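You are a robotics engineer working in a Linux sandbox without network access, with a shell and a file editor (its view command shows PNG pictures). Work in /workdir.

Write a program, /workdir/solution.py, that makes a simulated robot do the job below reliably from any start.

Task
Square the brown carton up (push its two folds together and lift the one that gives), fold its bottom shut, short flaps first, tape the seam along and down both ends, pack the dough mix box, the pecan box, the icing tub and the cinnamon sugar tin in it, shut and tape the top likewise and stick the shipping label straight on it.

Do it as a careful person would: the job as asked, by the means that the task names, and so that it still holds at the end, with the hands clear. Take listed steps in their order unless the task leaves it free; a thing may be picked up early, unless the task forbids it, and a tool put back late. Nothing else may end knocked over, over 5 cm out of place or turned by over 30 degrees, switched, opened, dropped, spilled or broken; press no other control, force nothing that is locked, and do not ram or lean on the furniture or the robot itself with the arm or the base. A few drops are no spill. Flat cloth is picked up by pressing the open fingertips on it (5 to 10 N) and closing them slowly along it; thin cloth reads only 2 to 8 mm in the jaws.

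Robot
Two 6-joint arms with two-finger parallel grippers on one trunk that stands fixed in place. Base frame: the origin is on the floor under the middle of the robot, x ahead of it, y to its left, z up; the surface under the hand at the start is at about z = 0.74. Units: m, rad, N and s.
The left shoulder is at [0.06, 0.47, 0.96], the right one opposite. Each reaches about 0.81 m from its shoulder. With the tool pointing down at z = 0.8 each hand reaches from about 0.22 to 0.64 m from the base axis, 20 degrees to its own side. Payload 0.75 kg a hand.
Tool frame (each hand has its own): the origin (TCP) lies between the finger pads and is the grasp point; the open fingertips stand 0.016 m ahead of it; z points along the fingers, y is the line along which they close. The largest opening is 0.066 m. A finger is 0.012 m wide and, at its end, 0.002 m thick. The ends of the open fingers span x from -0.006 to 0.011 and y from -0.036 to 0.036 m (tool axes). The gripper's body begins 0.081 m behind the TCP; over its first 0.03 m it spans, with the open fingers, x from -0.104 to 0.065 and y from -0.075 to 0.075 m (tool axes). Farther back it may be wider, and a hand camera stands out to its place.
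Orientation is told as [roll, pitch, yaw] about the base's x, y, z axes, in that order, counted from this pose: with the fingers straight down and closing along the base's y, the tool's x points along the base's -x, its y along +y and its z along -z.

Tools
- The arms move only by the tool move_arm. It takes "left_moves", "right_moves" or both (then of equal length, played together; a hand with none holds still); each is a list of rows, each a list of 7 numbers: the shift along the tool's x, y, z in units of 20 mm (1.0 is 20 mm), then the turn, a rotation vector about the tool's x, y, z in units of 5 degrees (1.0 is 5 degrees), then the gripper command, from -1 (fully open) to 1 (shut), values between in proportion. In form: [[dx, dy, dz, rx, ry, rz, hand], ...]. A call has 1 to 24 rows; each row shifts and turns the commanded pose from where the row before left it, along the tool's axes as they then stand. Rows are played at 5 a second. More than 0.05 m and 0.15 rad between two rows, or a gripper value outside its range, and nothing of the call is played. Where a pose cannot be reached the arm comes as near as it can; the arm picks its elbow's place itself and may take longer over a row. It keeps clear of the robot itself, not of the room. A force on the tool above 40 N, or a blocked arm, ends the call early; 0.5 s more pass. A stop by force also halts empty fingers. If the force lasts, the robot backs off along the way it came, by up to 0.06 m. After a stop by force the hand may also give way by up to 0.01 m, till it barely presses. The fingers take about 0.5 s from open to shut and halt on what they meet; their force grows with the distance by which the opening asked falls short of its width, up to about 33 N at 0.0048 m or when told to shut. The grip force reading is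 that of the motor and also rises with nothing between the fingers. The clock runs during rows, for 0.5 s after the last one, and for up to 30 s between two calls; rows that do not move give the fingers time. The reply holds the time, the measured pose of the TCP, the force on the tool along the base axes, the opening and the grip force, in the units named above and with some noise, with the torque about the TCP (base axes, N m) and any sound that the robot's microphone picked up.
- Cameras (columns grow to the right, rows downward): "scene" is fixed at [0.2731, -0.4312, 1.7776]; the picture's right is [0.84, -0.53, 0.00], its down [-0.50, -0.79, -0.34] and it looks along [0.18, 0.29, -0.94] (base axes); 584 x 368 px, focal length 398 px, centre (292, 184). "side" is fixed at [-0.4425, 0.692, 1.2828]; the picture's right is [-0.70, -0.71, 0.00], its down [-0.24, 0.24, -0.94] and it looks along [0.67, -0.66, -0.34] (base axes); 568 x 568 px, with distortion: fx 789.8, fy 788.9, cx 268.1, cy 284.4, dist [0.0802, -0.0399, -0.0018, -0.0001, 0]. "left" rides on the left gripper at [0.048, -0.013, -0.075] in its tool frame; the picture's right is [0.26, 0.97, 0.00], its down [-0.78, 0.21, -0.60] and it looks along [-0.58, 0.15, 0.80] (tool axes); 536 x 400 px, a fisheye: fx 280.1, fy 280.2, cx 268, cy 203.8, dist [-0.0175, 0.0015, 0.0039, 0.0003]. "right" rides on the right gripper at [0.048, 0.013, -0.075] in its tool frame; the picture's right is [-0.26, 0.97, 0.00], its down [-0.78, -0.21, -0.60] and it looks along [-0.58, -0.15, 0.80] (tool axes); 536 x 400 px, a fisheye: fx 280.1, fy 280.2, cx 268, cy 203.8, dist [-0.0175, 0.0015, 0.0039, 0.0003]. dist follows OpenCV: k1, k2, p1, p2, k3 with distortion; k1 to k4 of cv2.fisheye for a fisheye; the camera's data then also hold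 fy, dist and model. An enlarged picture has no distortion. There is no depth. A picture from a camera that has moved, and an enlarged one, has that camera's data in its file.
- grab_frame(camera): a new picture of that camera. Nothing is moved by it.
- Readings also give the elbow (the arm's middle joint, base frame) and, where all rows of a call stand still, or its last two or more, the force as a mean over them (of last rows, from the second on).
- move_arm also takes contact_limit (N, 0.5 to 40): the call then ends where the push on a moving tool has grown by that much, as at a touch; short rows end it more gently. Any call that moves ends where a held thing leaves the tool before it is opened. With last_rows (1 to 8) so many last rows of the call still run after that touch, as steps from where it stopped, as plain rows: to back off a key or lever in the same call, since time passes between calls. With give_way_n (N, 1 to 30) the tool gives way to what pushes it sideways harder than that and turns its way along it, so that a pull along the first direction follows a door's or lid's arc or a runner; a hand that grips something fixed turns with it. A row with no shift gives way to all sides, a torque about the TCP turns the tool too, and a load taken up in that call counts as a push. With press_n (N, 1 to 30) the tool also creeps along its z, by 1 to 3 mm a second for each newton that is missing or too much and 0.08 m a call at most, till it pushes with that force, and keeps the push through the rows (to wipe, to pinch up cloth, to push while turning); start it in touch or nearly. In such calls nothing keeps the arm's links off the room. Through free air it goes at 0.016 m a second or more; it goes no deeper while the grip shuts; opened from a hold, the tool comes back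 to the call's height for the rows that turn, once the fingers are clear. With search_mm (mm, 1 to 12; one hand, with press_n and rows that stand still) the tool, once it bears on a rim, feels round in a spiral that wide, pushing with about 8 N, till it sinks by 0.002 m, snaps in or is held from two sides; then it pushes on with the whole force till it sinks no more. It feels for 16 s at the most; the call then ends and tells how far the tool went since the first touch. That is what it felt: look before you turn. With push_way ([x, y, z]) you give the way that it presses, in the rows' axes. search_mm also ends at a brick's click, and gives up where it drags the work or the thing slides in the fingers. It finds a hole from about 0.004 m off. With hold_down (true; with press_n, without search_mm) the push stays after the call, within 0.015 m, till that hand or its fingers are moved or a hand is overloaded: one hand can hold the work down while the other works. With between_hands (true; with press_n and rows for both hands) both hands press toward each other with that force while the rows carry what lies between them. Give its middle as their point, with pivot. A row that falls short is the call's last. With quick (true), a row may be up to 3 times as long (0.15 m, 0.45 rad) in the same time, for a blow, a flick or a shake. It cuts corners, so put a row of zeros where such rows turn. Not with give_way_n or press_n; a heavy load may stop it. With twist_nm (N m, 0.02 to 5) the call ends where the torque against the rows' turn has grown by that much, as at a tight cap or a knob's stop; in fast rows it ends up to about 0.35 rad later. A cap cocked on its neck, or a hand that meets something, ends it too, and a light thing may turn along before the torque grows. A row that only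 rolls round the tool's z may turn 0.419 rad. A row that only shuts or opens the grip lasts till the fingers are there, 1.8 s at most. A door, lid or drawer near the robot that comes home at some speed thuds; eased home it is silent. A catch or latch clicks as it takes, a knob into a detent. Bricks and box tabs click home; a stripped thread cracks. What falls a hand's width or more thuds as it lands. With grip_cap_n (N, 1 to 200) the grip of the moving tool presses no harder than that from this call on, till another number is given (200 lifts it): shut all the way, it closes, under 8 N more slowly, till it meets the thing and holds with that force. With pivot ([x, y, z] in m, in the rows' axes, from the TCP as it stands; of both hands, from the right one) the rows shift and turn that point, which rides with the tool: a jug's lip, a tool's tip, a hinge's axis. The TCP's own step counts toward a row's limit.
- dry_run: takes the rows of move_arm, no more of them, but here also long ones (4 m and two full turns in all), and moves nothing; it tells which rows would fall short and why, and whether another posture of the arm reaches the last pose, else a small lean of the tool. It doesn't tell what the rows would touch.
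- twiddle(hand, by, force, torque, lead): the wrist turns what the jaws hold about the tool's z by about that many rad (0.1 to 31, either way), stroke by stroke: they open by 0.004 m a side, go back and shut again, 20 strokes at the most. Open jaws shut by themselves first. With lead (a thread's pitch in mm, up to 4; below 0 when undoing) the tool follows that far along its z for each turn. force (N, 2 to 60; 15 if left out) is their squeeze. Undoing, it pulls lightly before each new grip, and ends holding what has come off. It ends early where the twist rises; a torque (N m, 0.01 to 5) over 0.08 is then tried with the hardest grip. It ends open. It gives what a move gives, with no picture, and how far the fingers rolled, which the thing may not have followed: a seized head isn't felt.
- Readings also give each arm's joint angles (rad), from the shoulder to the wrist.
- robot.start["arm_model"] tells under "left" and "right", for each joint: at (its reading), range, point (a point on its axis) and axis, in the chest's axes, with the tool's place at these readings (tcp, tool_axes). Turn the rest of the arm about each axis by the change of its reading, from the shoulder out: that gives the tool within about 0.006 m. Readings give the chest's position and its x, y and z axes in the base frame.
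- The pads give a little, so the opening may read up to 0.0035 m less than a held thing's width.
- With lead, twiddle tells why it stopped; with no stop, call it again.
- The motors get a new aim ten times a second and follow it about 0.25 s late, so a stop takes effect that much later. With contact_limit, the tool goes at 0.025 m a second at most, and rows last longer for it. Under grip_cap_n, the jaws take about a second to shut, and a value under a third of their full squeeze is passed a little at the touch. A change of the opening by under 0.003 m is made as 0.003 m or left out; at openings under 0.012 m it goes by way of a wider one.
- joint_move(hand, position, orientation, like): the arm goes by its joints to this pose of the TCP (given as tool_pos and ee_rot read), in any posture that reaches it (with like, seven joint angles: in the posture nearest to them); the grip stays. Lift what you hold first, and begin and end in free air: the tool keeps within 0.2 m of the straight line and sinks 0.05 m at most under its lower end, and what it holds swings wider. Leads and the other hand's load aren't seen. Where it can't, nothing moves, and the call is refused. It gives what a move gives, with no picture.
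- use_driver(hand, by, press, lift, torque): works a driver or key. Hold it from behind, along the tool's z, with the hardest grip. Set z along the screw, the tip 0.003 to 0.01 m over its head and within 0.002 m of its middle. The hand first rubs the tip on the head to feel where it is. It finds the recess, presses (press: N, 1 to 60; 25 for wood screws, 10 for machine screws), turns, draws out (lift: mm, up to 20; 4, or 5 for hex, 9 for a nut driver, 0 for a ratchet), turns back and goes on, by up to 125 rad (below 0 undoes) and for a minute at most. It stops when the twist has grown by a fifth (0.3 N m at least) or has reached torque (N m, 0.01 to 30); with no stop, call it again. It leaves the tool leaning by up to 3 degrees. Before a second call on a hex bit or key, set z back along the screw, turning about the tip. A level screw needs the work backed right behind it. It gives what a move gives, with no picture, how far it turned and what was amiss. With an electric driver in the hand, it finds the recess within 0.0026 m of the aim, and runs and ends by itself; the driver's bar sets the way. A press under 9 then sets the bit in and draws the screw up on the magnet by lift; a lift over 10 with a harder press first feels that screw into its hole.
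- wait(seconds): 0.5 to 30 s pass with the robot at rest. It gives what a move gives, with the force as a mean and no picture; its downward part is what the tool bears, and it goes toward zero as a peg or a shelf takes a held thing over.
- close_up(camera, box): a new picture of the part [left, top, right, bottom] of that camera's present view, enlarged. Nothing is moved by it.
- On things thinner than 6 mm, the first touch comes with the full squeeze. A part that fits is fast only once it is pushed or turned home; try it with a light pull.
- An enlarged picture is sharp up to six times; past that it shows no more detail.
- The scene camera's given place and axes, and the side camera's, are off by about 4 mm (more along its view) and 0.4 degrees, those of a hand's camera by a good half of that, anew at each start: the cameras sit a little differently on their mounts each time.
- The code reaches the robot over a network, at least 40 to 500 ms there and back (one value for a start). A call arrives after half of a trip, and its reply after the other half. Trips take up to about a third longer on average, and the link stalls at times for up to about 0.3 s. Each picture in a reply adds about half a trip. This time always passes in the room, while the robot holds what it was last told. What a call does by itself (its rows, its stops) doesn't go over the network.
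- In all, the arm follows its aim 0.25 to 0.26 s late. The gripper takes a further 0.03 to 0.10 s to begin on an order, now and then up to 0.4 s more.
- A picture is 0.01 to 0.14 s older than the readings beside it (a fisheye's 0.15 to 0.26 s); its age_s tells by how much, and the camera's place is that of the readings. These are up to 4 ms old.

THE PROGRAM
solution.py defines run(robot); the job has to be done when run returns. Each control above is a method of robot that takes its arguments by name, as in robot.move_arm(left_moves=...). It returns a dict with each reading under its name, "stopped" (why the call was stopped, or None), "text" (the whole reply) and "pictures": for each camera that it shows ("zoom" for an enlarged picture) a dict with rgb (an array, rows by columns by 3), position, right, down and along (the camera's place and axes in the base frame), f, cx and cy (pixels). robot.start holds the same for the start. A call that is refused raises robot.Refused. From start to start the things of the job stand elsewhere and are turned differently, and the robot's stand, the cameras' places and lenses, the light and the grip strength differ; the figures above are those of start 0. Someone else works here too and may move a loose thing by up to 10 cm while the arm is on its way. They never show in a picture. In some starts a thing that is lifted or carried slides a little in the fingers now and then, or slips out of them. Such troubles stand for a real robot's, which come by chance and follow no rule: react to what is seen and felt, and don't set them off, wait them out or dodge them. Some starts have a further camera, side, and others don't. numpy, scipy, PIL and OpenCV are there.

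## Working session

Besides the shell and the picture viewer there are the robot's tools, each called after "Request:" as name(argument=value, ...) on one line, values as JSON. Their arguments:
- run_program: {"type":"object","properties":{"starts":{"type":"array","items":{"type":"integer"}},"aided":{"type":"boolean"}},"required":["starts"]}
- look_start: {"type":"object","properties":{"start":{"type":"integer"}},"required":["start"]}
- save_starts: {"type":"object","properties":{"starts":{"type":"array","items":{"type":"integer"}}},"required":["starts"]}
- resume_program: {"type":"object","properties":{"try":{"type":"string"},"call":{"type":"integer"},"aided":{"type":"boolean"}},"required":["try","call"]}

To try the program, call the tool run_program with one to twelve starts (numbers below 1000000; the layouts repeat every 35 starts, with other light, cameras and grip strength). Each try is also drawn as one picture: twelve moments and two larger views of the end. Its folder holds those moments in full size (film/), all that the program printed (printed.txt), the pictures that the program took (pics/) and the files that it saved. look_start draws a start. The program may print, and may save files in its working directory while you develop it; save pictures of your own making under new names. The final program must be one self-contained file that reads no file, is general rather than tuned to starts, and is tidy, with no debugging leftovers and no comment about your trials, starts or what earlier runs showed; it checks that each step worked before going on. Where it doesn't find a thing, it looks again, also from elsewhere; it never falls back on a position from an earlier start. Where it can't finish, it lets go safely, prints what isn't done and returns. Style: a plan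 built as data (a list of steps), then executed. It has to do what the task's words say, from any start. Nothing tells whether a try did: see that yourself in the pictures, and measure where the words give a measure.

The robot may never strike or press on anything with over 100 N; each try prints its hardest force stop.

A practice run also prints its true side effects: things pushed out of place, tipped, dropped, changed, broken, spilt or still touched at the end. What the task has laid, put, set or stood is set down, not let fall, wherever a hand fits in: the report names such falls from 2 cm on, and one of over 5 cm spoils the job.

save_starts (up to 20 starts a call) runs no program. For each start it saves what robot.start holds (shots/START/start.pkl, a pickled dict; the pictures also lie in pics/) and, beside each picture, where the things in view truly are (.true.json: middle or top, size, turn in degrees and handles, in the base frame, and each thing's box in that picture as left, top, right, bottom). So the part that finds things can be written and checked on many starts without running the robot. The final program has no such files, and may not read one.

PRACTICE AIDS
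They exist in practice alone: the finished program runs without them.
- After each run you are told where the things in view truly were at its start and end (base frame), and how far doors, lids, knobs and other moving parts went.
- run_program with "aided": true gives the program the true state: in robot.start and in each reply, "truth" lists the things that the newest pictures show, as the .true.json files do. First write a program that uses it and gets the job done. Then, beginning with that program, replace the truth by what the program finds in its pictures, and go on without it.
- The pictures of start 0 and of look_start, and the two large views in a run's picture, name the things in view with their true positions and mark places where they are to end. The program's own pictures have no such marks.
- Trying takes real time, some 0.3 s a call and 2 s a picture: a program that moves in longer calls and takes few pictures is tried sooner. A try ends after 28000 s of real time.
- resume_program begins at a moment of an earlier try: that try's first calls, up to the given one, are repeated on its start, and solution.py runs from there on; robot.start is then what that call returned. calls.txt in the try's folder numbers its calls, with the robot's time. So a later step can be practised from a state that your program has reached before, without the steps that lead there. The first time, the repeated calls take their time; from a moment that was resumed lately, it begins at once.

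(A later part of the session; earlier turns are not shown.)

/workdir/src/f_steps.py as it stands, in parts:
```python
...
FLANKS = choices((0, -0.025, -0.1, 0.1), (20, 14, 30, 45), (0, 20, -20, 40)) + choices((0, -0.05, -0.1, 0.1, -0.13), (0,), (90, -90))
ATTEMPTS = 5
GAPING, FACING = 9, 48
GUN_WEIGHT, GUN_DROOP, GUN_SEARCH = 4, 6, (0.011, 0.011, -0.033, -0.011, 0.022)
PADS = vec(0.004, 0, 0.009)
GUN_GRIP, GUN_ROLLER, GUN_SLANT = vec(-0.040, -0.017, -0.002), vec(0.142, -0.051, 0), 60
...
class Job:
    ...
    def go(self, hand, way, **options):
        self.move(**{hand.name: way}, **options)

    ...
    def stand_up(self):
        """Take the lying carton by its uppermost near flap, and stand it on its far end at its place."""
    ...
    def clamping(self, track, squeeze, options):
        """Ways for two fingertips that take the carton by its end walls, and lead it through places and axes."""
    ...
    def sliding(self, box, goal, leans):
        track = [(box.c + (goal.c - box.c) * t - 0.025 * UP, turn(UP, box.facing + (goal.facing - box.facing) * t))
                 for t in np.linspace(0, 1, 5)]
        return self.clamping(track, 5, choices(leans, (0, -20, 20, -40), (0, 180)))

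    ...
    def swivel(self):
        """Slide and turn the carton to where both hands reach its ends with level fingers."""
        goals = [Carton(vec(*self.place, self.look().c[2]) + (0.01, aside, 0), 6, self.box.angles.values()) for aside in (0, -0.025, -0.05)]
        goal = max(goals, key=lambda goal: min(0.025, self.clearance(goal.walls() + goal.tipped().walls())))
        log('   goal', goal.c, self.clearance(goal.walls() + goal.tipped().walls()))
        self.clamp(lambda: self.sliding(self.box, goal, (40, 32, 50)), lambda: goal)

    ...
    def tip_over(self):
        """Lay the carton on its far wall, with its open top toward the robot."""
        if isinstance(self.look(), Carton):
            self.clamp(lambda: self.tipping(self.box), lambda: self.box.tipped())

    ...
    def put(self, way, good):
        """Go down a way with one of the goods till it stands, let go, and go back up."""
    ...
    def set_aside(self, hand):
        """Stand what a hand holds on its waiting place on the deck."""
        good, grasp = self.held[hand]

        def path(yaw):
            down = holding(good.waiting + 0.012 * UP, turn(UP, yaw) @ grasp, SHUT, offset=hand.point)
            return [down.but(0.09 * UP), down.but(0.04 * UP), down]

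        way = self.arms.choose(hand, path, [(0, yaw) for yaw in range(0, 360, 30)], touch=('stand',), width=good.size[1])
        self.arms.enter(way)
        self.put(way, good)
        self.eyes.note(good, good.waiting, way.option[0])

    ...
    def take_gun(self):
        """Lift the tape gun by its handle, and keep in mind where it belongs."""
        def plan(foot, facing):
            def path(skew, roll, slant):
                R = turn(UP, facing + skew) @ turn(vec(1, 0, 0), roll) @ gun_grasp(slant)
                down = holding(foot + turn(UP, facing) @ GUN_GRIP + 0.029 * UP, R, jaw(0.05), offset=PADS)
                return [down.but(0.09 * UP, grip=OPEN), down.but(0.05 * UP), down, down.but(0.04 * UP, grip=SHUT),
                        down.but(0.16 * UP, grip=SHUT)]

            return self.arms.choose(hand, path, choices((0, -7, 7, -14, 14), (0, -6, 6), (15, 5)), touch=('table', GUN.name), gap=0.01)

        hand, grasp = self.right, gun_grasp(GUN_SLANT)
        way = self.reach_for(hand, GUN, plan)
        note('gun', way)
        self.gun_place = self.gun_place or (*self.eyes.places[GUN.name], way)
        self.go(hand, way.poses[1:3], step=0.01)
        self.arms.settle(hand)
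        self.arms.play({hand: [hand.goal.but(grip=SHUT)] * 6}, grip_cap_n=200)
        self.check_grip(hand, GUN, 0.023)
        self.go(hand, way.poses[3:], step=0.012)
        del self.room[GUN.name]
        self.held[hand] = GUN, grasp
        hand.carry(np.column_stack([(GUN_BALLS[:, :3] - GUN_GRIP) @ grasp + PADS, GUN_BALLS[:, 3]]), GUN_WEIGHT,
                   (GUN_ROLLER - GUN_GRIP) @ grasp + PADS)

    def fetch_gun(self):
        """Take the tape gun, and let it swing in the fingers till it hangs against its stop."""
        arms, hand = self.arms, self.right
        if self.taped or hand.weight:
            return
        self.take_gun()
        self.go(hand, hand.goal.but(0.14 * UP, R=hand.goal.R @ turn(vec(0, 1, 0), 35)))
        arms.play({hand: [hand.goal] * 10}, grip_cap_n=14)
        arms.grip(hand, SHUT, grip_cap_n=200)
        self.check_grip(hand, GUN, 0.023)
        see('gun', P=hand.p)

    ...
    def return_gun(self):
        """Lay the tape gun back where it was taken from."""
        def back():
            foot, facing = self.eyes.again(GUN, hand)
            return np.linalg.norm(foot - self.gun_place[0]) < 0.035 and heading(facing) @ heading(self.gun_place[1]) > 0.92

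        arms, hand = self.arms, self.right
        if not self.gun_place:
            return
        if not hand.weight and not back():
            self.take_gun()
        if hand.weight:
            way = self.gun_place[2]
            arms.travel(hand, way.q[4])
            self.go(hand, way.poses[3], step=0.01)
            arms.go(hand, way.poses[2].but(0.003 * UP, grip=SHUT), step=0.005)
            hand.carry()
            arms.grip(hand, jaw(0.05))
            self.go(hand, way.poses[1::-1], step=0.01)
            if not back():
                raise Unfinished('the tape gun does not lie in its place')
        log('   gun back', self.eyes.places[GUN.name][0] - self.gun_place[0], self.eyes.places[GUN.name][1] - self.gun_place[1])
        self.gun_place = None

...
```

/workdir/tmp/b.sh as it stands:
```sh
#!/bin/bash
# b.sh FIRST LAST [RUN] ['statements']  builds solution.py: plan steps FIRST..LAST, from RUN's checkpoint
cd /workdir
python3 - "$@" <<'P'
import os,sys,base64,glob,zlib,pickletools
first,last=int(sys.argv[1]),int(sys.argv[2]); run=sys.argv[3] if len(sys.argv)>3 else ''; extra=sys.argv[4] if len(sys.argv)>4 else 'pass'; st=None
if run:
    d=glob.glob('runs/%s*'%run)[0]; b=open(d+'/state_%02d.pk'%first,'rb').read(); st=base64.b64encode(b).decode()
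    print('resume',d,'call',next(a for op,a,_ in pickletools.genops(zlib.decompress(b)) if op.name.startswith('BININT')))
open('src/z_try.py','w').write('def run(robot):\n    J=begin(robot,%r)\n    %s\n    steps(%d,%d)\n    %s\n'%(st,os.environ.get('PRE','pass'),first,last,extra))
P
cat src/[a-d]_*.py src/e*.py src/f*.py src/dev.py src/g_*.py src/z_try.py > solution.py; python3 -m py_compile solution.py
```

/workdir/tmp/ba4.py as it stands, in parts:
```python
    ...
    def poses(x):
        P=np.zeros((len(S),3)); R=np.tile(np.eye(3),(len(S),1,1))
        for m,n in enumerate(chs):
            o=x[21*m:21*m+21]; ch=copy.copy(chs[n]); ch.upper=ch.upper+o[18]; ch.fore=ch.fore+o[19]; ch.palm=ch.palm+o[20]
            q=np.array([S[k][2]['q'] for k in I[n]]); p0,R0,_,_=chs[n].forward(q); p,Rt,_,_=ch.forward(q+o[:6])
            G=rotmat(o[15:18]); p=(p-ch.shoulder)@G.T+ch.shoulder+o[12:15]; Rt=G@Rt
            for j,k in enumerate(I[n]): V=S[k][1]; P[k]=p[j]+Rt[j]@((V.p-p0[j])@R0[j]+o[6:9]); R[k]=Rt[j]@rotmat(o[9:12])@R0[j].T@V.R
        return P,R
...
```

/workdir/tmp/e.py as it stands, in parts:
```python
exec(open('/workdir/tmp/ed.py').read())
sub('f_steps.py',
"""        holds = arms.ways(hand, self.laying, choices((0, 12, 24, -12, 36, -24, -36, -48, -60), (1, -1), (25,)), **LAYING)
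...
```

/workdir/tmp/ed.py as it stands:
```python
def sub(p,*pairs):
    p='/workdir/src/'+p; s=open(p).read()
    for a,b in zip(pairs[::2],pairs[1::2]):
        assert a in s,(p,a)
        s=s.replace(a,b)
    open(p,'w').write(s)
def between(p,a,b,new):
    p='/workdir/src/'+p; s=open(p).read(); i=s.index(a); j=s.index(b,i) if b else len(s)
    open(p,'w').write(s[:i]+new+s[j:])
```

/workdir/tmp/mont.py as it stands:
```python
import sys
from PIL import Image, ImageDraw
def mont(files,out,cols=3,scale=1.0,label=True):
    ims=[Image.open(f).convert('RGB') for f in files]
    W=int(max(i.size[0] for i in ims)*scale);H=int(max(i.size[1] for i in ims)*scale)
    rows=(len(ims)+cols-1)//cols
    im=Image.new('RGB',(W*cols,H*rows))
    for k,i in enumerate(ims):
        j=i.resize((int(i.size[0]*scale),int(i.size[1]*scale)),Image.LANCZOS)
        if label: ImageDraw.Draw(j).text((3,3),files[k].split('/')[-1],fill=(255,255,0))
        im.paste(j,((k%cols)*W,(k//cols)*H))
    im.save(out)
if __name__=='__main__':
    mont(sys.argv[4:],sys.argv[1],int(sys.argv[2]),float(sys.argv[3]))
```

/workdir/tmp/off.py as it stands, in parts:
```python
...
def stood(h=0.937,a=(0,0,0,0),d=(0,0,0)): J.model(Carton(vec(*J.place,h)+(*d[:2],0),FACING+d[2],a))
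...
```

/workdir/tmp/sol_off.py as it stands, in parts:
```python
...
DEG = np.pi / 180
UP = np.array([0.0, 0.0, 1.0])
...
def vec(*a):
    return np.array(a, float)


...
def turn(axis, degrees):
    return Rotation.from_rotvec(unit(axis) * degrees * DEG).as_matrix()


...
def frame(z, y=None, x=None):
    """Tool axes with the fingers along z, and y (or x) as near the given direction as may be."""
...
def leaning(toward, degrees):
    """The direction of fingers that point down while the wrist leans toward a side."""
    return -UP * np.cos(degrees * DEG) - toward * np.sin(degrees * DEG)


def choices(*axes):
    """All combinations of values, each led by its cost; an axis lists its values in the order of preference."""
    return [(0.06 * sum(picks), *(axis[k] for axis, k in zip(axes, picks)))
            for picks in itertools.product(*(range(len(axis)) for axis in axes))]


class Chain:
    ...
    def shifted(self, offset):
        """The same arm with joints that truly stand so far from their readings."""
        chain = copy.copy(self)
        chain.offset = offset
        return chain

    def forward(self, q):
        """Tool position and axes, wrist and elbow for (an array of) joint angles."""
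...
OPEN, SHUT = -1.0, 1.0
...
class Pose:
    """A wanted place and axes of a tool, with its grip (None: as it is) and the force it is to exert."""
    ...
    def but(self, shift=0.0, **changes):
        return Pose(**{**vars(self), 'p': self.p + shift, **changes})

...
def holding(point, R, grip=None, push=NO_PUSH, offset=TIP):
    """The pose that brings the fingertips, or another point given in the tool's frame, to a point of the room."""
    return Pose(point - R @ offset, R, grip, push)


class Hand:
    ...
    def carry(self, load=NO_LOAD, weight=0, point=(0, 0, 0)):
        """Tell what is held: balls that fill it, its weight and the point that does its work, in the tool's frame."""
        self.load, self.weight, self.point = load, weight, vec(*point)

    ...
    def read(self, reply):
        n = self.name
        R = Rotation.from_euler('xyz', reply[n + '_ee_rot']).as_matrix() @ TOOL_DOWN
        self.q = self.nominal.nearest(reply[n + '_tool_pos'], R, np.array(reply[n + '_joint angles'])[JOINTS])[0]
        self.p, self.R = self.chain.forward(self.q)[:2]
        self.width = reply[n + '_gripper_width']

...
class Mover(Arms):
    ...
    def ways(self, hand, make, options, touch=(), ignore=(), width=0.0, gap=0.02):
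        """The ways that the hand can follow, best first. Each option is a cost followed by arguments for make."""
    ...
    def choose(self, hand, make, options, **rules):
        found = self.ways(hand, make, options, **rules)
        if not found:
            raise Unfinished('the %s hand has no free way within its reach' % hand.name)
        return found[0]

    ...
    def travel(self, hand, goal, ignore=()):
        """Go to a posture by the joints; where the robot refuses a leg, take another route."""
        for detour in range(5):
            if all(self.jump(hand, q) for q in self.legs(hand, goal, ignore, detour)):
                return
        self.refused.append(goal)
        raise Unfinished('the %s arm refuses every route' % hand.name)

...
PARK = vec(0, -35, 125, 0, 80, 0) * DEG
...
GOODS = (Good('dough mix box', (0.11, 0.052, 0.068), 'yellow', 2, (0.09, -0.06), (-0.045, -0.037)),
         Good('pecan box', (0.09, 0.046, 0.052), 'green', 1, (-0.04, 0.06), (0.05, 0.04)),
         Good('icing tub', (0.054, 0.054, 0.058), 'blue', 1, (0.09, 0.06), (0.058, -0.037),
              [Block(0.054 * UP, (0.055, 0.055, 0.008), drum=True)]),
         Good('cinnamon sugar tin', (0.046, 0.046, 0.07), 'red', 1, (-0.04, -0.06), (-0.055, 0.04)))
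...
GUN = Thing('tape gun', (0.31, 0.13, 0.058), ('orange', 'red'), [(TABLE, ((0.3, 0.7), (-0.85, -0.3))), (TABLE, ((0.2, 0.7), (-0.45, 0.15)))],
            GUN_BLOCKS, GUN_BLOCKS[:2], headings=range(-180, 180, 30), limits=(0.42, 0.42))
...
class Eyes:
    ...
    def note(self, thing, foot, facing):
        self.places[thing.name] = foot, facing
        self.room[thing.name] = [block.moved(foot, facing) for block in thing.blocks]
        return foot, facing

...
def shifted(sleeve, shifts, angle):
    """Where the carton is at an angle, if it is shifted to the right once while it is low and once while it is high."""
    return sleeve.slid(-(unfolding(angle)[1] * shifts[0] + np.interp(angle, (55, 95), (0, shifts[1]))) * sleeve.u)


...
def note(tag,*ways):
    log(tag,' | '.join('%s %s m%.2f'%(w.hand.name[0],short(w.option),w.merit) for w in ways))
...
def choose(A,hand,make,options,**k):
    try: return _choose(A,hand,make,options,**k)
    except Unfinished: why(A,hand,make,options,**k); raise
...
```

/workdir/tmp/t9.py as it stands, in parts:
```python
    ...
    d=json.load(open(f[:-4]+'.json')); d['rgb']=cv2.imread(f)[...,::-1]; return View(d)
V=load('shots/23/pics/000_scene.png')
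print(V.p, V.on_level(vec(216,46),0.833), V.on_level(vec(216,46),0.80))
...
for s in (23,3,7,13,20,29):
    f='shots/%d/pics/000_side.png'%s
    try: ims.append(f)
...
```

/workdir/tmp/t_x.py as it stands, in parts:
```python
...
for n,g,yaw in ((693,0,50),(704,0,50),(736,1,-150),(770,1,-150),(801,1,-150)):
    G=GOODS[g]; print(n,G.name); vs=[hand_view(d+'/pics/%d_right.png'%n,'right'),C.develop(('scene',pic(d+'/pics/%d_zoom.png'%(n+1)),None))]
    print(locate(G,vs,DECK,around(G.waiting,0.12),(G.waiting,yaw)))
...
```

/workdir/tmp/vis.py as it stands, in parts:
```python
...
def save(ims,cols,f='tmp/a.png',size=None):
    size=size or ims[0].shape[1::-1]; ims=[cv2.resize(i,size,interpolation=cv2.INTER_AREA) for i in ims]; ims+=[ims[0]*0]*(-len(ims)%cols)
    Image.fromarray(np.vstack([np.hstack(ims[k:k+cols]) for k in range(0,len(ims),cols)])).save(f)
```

View /workdir/tmp/a.png

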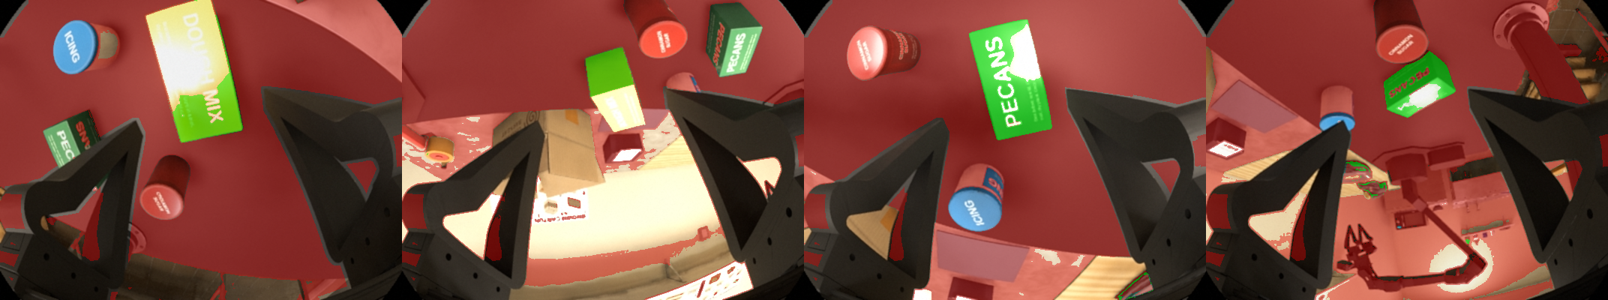

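```bash
cd /workdir; cat > tmp/t_pick.txt <<'P'
stood(0.853,(0,0,-25,-25)); rng=np.random.default_rng(1)
def grasp(lean): return frame(leaning(vec(1, 0, 0), lean), x=vec(1, 0, 0))
for good in GOODS:
    print(good.name)
    for hand,leans in ((J.right,(-12,)),(J.right,(-20,)),(J.right,(-5,)),(J.left,(15,)),(J.left,(-15,))):
        row=[]
        for facing in range(0,360,30):
            ms=[]
            for rep in range(8):
                r=np.random.default_rng(rep); hand.chain=hand.nominal.shifted(r.normal(0,1,6)*vec(1,0.3,0.15,2.5,2,2)*DEG*1.3); foot=good.waiting+(*r.normal(0,0.005,2),0)
                def path(lean,yaw):
                    down = holding(foot + (good.size[2]-0.02) * UP, turn(UP, facing + yaw) @ grasp(lean), OPEN)
                    return [down.but(-0.08 * down.R[:, 2]), down.but(-0.03 * down.R[:, 2]), down, down.but(0.09 * UP, grip=SHUT)]
                w=J.arms.ways(hand,path,[(0,l,0) for l in leans],ignore=[g.name for g in GOODS],gap=0.01); ms.append(w[0].merit if w else -1)
            row.append('%4.1f'%min(ms))
        print('  ',hand.name[0],'%4d'%leans[0],' '.join(row))
P
S='[11]' SOL=sol_off.py python3 tmp/off.py "$(cat tmp/t_pick.txt)"
```

```text
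dough mix box
   r  -12  2.0  2.0  1.9 -1.0  2.0  2.0  2.0  2.0  2.0  2.0  2.0  2.0
   r  -20  2.0  2.0  1.9 -1.0  2.0  2.0  2.0  2.0  2.0  1.9  2.0  2.0
   r   -5  2.0  2.0  1.9 -1.0  1.9  2.0  2.0  2.0  2.0  2.0  2.0  2.0
   l   15  2.0  2.0  2.0  2.0  2.0  2.0  2.0 -1.0 -1.0 -1.0 -1.0 -1.0
   l  -15  2.0 -1.0 -1.0 -1.0 -1.0 -1.0  2.0  2.0  2.0 -1.0  1.9  2.0
pecan box
   r  -12 -1.0 -1.0  1.8 -1.0  1.9  2.0  2.0 -1.0 -1.0 -1.0 -1.0 -1.0
   r  -20 -1.0 -1.0 -1.0  1.0  1.9  2.0  2.0 -1.0 -1.0 -1.0 -1.0 -1.0
   r   -5 -1.0 -1.0  2.0 -1.0  1.7  2.0  2.0  1.6 -1.0 -1.0 -1.0  1.1
   l   15  2.0  2.0  2.0  2.0  2.0  1.6 -1.0 -1.0  0.9 -1.0  1.9  2.0
   l  -15 -1.0 -1.0  1.0  2.0  2.0  2.0  2.0  2.0  1.8  1.4  2.0  1.2
icing tub
   r  -12  2.0  2.0  1.9 -1.0  1.9  2.0  2.0 -1.0 -1.0 -1.0 -1.0 -1.0
   r  -20  2.0  2.0  1.9 -1.0  2.0  2.0  2.0 -1.0 -1.0 -1.0 -1.0 -1.0
   r   -5  2.0  2.0  1.9 -1.0  1.9  2.0  2.0  1.6 -1.0 -1.0  1.1  1.8
   l   15  2.0  2.0  2.0  2.0  2.0  2.0  2.0  2.0  1.9 -1.0  1.7  2.0
   l  -15  2.0  2.0  2.0  2.0  2.0  2.0  2.0  2.0  2.0 -1.0  1.9  2.0
cinnamon sugar tin
   r  -12 -1.0  1.8  2.0  1.2  1.7  2.0  2.0  2.0  2.0  2.0  1.9 -1.0
   r  -20 -1.0 -1.0  2.0  1.5  1.9  2.0  2.0  2.0  2.0  1.8 -1.0 -1.0
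   r   -5 -1.0  2.0  2.0  1.1  1.5  2.0  2.0  2.0  2.0  2.0  2.0 -1.0
   l   15  2.0  2.0  2.0  2.0  1.7 -1.0 -1.0 -1.0 -1.0 -1.0 -1.0 -1.0
   l  -15 -1.0 -1.0 -1.0 -1.0 -1.0 -1.0  2.0  2.0  1.9  0.9  1.1 -1.0
11  |9000  2s
```

```bash
cd /workdir; python3 - <<'P'
exec(open('/workdir/tmp/ed.py').read())
sub('f_steps.py','''        way = self.arms.choose(hand, path, [(0, yaw) for yaw in range(0, 360, 30)], touch=('stand',), width=good.size[1])
''','''        options = [(2 * np.sin((yaw - WAITING_HEADING) * DEG) ** 2 * (not good.round), yaw) for yaw in range(0, 360, 30)]
        way = self.arms.choose(hand, path, options, touch=('stand',), width=good.size[1])
''',"GAPING, FACING = 9, 48","GAPING, FACING, WAITING_HEADING = 9, 48, -30",
'''                return [down.but(0.09 * UP, grip=OPEN), down.but(0.05 * UP), down, down.but(0.04 * UP, grip=SHUT),
                        down.but(0.16 * UP, grip=SHUT)]
''','''                return [down.but(0.09 * UP, grip=OPEN), down.but(0.05 * UP), down, down.but(0.04 * UP, grip=SHUT),
                        down.but(0.16 * UP, grip=SHUT), down.but(0.3 * UP, R=R @ turn(vec(0, 1, 0), 35), grip=SHUT)]
''',
"        self.go(hand, way.poses[3:], step=0.012)\n        del self.room[GUN.name]","        self.go(hand, way.poses[3:5], step=0.012)\n        del self.room[GUN.name]",
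'''                   (GUN_ROLLER - GUN_GRIP) @ grasp + PADS)
''','''                   (GUN_ROLLER - GUN_GRIP) @ grasp + PADS)
        self.go(hand, way.poses[5])
''',
'''        self.go(hand, hand.goal.but(0.14 * UP, R=hand.goal.R @ turn(vec(0, 1, 0), 35)))
''','',
'''            arms.travel(hand, way.q[4])
            self.go(hand, way.poses[3], step=0.01)
''','''            arms.travel(hand, way.q[5])
            self.go(hand, way.poses[4].but(0.03 * UP), step=0.015, spin=4)
            self.go(hand, way.poses[3], step=0.01)
''')
P
tmp/b.sh 0 21; cp solution.py tmp/sol_off.py
cat > tmp/t_sw.txt <<'P'
for g in GOODS: E.note(g,g.waiting,-30)
E.edge=0.375; J.place=(0.45,-0.184)
for d in ((0,0,0),(0.01,0,4),(0.02,0,6),(0.03,0,6),(0.02,-0.015,8),(0.02,0.015,0),(0.04,0,5)):
    for h in J.arms.hands: h.carry(); put(h,Pose(*h.chain.forward(PARK)[:2],OPEN),PARK)
    stood(0.937,(90,90,90,90),d); J.seen=True; OUT.append('\n'+str(d))
    try: J.swivel(); J.tip_over(); J.stand_up()
    except Unfinished as e: OUT.append('UNF')
P
S='[30]' W=5000 WHY=1 SOL=sol_off.py python3 tmp/off.py "$(cat tmp/t_sw.txt)" | cut -c1-260
```

```text
30 
(0, 0, 0) 
   goal [ 0.46  -0.184  0.937] 0.0468221223711547 approach (40,0,0)2.0,(40,-40,0)1.8 approach (97,10,-105)1.8,(97,-10,30)1.9 approach (5,1,-0.01,35,83)1.7 
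(0.01, 0, 4) 
   goal [ 0.46  -0.184  0.937] 0.0468221223711547 approach (40,0,0)2.0,(40,-40,0)1.8 approach (97,10,-105)1.8,(97,-10,30)1.9 approach (5,1,-0.01,35,83)1.7 
(0.02, 0, 6) 
   goal [ 0.46  -0.184  0.937] 0.0468221223711547 
    (50, -40, 180) fl0 room 0.03@0 q5 38@7 jump 0.45 gap 115@0 [] q[  2  62  21  51 104  88] 
    (50, -40, 0) fl0 room 0.03@0 q5 38@7 jump 0.46 gap 111@1 [] q[  3  62  20  51 104 -91] 
    (50, -40, 180) fl1 room 0.02@0 q5 38@7 jump 0.45 gap 115@0 [] q[   2   62   21 -129 -104  -92] 
    (50, -40, 0) fl1 room 0.02@0 q5 38@7 jump 0.46 gap 111@1 [] q[   3   62   20 -129 -104   89] UNF 
(0.03, 0, 6) 
   goal [ 0.46  -0.184  0.937] 0.0468221223711547 
    (50, -40, 180) fl1 room -0.12@0 q5 38@7 jump 0.50 gap 108@0 [] q[   2   67   11 -128 -107  -88] 
    (50, -40, 180) fl0 room -0.12@0 q5 38@7 jump 0.50 gap 108@0 [] q[  2  67  11  52 107  92] 
    (50, -40, 0) fl1 room -0.12@0 q5 38@7 jump 0.50 gap 111@1 [] q[   3   66   11 -128 -107   93] 
    (50, -40, 0) fl0 room -0.12@0 q5 38@7 jump 0.50 gap 111@1 [] q[  3  66  11  52 107 -87] UNF 
(0.02, -0.015, 8) 
   goal [ 0.46  -0.184  0.937] 0.0468221223711547 
    (50, -40, 180) fl1 room -0.10@0 q5 38@7 jump 0.52 gap 108@0 [] q[   1   67   11 -128 -109  -90] 
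    (50, -40, 180) fl0 room -0.10@0 q5 38@7 jump 0.52 gap 108@0 [] q[  1  67  11  52 109  90] 
    (50, -40, 0) fl1 room -0.10@0 q5 38@7 jump 0.52 gap 107@1 [] q[   2   66   11 -128 -109   91] 
    (50, -40, 0) fl0 room -0.10@0 q5 38@7 jump 0.52 gap 107@1 [] q[  2  66  11  52 109 -89] UNF 
(0.02, 0.015, 0) 
   goal [ 0.46  -0.184  0.937] 0.0468221223711547 approach (40,0,0)2.0,(40,-40,0)1.8 approach (97,10,-105)1.8,(97,-10,30)1.9 approach (5,1,-0.01,35,83)1.7 
(0.04, 0, 5) 
   goal [ 0.46  -0.184  0.937] 0.0468221223711547 
    (50, -40, 180) fl1 room -0.19@0 q5 38@7 jump 0.46 gap 109@0 [] q[   2   67   11 -129 -106  -88] 
    (50, -40, 180) fl0 room -0.19@0 q5 38@7 jump 0.46 gap 109@0 [] q[  2  67  11  51 106  92] 
    (50, -40, 0) fl1 room -0.20@0 q5 38@7 jump 0.45 gap 113@1 [] q[   2   66   11 -128 -106   93] 
    (50, -40, 0) fl0 room -0.20@0 q5 38@7 jump 0.45 gap 113@1 [] q[  2  66  11  52 106 -87] UNF |212 swivel:1554 clamp:1521 move:1252 3s
```

```bash
cd /workdir; python3 - <<'P'
exec(open('/workdir/tmp/ed.py').read())
sub('f_steps.py',"choices(leans, (0, -20, 20, -40), (0, 180))","choices(leans, (0, -20, 20, -40, -55), (0, 180))","goal, (40, 32, 50))","goal, (40, 32, 50, 60))")
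P
tmp/b.sh 0 21; cp solution.py tmp/sol_off.py; S='[30]' W=5000 SOL=sol_off.py python3 tmp/off.py "$(cat tmp/t_sw.txt)" | cut -c1-160; grep -h REFUSED runs/1[23]*/log.txt | sed 's/[0-9.]\+ m/X m/g' | cut -c1-330 | awk '{k=$0; sub(/\[.*/,"",k); c[k]++; if(c[k]<=4) print}' | head -30; grep -c REFUSED runs/13*/log.txt | tr '\n' ' '; sed -n '338,412p' runs/135_start275/calls.txt | awk '{printf "%s:%s ",$1,substr($4,1,1)}'
```

```text
30 
(0, 0, 0) approach (40,0,0)2.0,(40,-40,0)1.8 approach (97,10,-105)1.8,(97,-10,30)1.9 approach (5,1,-0.01,35,83)1.7 
(0.01, 0, 4) approach (40,0,0)2.0,(40,-40,0)1.8 approach (97,10,-105)1.8,(97,-10,30)1.9 approach (5,1,-0.01,35,83)1.7 
(0.02, 0, 6) approach (40,0,0)2.0,(40,-55,0)1.7 approach (97,10,-105)1.8,(97,-10,30)1.9 approach (5,1,-0.01,35,83)1.7 
(0.03, 0, 6) approach (40,0,0)2.0,(40,-55,0)1.7 approach (97,10,-105)1.8,(97,-10,30)1.9 approach (5,1,-0.01,35,83)1.7 
(0.02, -0.015, 8) approach (40,0,0)2.0,(40,-55,0)1.7 approach (97,10,-105)1.8,(97,-10,30)1.9 approach (5,1,-0.01,35,83)1.7 
(0.02, 0.015, 0) approach (40,0,0)2.0,(40,-40,0)1.8 approach (97,10,-105)1.8,(97,-10,30)1.9 approach (5,1,-0.01,35,83)1.7 
(0.04, 0, 5) approach (40,0,0)2.0,(40,-55,0)1.7 approach (97,10,-105)1.8,(97,-10,30)1.9 approach (5,1,-0.01,35,83)1.7 |209 swivel:1554 clamp:1521 move:1252 6s
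  REFUSED it found no way there; nothing moved [ 108   34   57  -11   83 -101] from [ 76  26  65 -11  87 -96]
  REFUSED it found no way there; nothing moved [ 108   34   57  -12   83 -101] from [  93   31   52   -4   90 -102]
  REFUSED it found no way there; nothing moved [ 108   34   57  -12   83 -101] from [ 100   32   49   -3   89 -103]
  REFUSED it found no way there; nothing moved [ 108   34   57  -12   83 -101] from [  97   35   52   -9   85 -108]
runs/130_start135/log.txt:0 runs/131_start135/log.txt:0 runs/132_start135/log.txt:0 runs/134_start213/log.txt:0 runs/134_start214/log.txt:0 runs/134_start216/log.txt:0 runs/134_start218/log.txt:1 runs/134_start219/log.txt:0 runs/134_start224/log.txt:0 runs/134_start226/log.txt:1 runs/134_start228/log.txt:0 runs/134_start231/log.txt:0 runs/134_start232/log.txt:0 runs/134_start239/log.txt:0 runs/134_start241/log.txt:1 338:j 339:j 340:j 341:j 342:j 343:j 344:j 345:m 346:m 347:m 348:j 349:j 350:j 351:j 352:j 353:c 354:j 355:j 356:j 357:w 358:g 359:j 360:w 361:g 362:j 363:j 364:j 365:c 366:w 367:g 368:w 369:g 370:j 371:j 372:j 373:m 374:m 375:m 376:m 377:m 378:m 379:m 380:m 381:m 382:m 383:j 384:j 385:j 386:j 387:c 388:j 389:j 390:j 391:w 392:g 393:j 394:w 395:g 396:j 397:j 398:j 399:j 400:c 401:w 402:g 403:w 404:g 405:m 406:m 407:m 408:m 409:j 410:j 411:j 412:j 
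```

```bash
cd /workdir; python3 - <<'P'
exec(open('/workdir/tmp/ed.py').read())
sub('f_steps.py',"        return self.clamping(track, 5, choices(leans, (0, -20, 20, -40, -55), (0, 180)))",
"""        return self.clamping(track, 5, [option for option in choices(leans, (0, -20, 20, -40, -55), (0, 180))
                                        if np.sin(option[1] * DEG) * np.cos(option[2] * DEG) > 0.4])""","ATTEMPTS = 5","ATTEMPTS = 7")
P
tmp/b.sh 0 21; cp solution.py tmp/sol_off.py; S='[30]' W=5000 SOL=sol_off.py python3 tmp/off.py "$(cat tmp/t_sw.txt)" | cut -c1-70
for s in 248 262; do echo "== $s"; ls runs/135_start$s/pics | grep png | sort -n | sed 's/_zoom.png/z/;s/_left.png/l/;s/_right.png/r/;s/_scene.png/s/;s/_side.png//' | sed -n '28,125p' | tr '\n' ' '; echo; done
```

```text
30 
(0, 0, 0) approach (40,0,0)2.0,(40,-40,0)1.8 approach (97,10,-105)1.8,
(0.01, 0, 4) approach (40,0,0)2.0,(40,-40,0)1.8 approach (97,10,-105)1
(0.02, 0, 6) approach (40,0,0)2.0,(50,-55,0)1.6 approach (97,10,-105)1
(0.03, 0, 6) approach (40,0,0)2.0,(50,-55,0)1.6 approach (97,10,-105)1
(0.02, -0.015, 8) approach (40,0,0)2.0,(50,-55,0)1.6 approach (97,10,-
(0.02, 0.015, 0) approach (40,0,0)2.0,(40,-40,0)1.8 approach (97,10,-1
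(0.04, 0, 5) approach (40,0,0)2.0,(50,-55,0)1.6 approach (97,10,-105)1
== 248
170z 193l 194z 223z 228l 231r 236z 238r 285z 289l 292r 297z 299r 320z 324l 327r 332z 334r 356z 360l 363r 367z 370r 407z 412l 415r 420z 422r 473z 477l 480r 484z 486l 488r 506z 510l 514r 518z 520l 522r 532z 536l 565z 569r 573r 574z 671r 672z 676z 683l 686r 692z 694l 696r 707z 712l 717r 725z 727l 729r 743z 749l 753r 757z 759l 761r 778z 782l 786r 792z 794r 805z 810l 814r 821r 822z 831z 833l 849r 850z 859z 861l 878r 879z 889z 891l 907r 908z 918z 920l 935z 939l 942r 946z 948l 950r 960z 964l 
== 262
192z 221z 225l 229r 234z 236r 290z 294l 297r 302z 304l 306r 325z 329l 333r 337z 339l 341r 352z 356l 384z 388r 392r 393z 492r 493z 497z 502l 506r 511z 515l 518r 521r 522z 526r 527z 541z 545l 654r 655z 659z 664l 667r 674z 676l 678r 690z 695l 699r 712z 714l 716r 732z 737l 741r 746z 750l 753r 763z 765l 767r 783z 788l 792r 796z 798l 800r 817z 821l 824r 830z 832r 844z 849l 853r 860r 861z 870z 872l 890r 891z 902z 904l 921r 922z 933z 935l 949r 950z 959z 961l 980z 984l 987r 991z 993l 995r 1005z 
```

```bash
cd /workdir; python3 tmp/mont.py tmp/a.png 4 0.68 runs/135_start248/pics/{236,285,297,320,332,356,367,407}_zoom.png runs/135_start262/pics/{497_zoom,502_left,506_right,659_zoom,690_zoom,712_zoom,732_zoom,746_zoom}.png
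```

```text
(no output)
```

View /workdir/tmp/a.png

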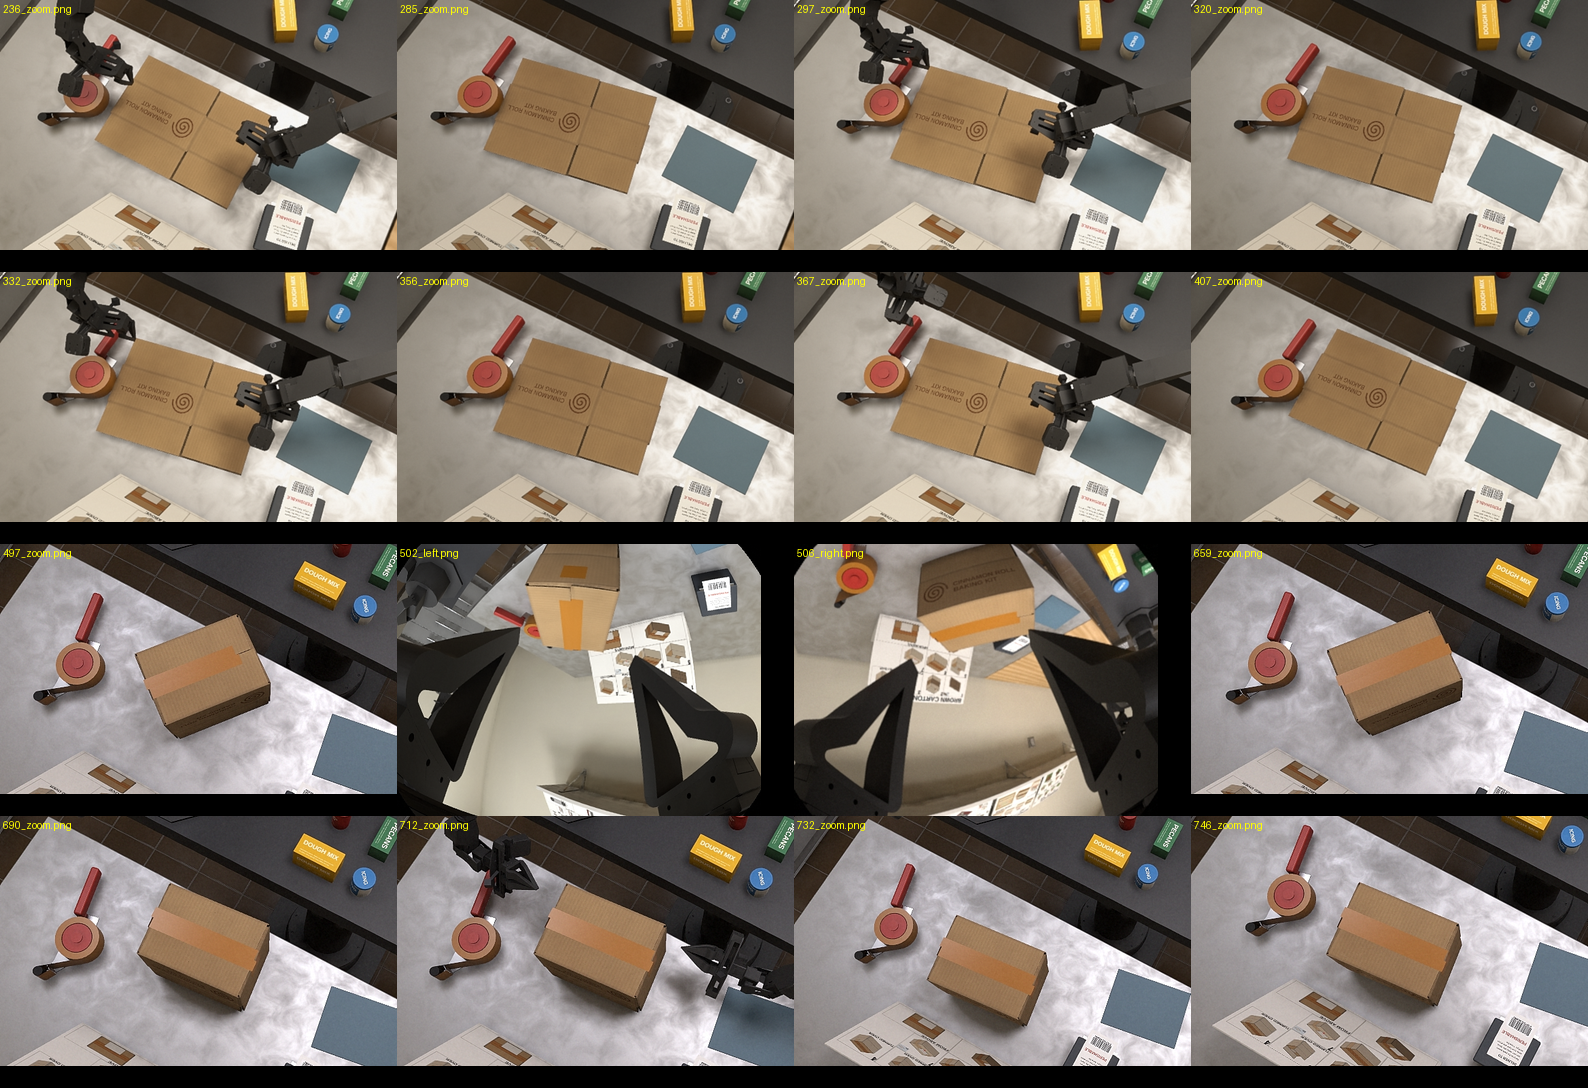

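```bash
cd /workdir; sed -n '/^def walls/,/^def [a-z]*(/p' src/dev.py | cut -c1-220; python3 - <<'P'
import glob,os,re
from PIL import Image, ImageDraw
rows=[]
for d in sorted(glob.glob('runs/135_*')):
    fs=sorted(glob.glob(d+'/pics/*.png'),key=lambda f:int(os.path.basename(f).split('_')[0])); n=[int(os.path.basename(f).split('_')[0]) for f in fs]
    ks=[k for k in range(1,len(fs)-4) if n[k]-n[k-1]>80 and fs[k].endswith('right.png')]
    for k in ks: rows.append((d[-3:],fs[k],fs[k+3]))
W=Image.new('RGB',(1600,170*((len(rows)+3)//4)))
for i,(s,a,b) in enumerate(rows):
    x,y=400*(i%4),170*(i//4)
    W.paste(Image.open(a).crop((300,0,536,200)).resize((200,170)),(x,y)); W.paste(Image.open(b).crop((140,0,376,200)).resize((200,170)),(x+200,y)); ImageDraw.Draw(W).text((x,y),s+' '+os.path.basename(a),fill='yellow')
W.save('tmp/a.png'); print(len(rows))
P
```

```text
def walls():
    B=J.box; E=J.eyes; E.park(*J.arms.hands)
    for h in J.arms.hands:
        out=h.side*B.u; P=B.c+out*HALF_LONG-0.03*UP
        def path(side,lean,more):
            R=frame(leaning(heading(side),lean),x=heading(side)); return [holding(P,R,OPEN,offset=LENS+(0.25+more)*GAZE)]
        b=bearing(out)
        try: J.arms.enter(J.arms.choose(h,path,choices((b,b-25,b+25,b-45,b+45),(70,55,40),(0,0.05,-0.05)),gap=0.03)); J.arms.robot.grab_frame(camera=h.name)
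        except Unfinished as e: log('no view',h.name)
def gives():
23
```

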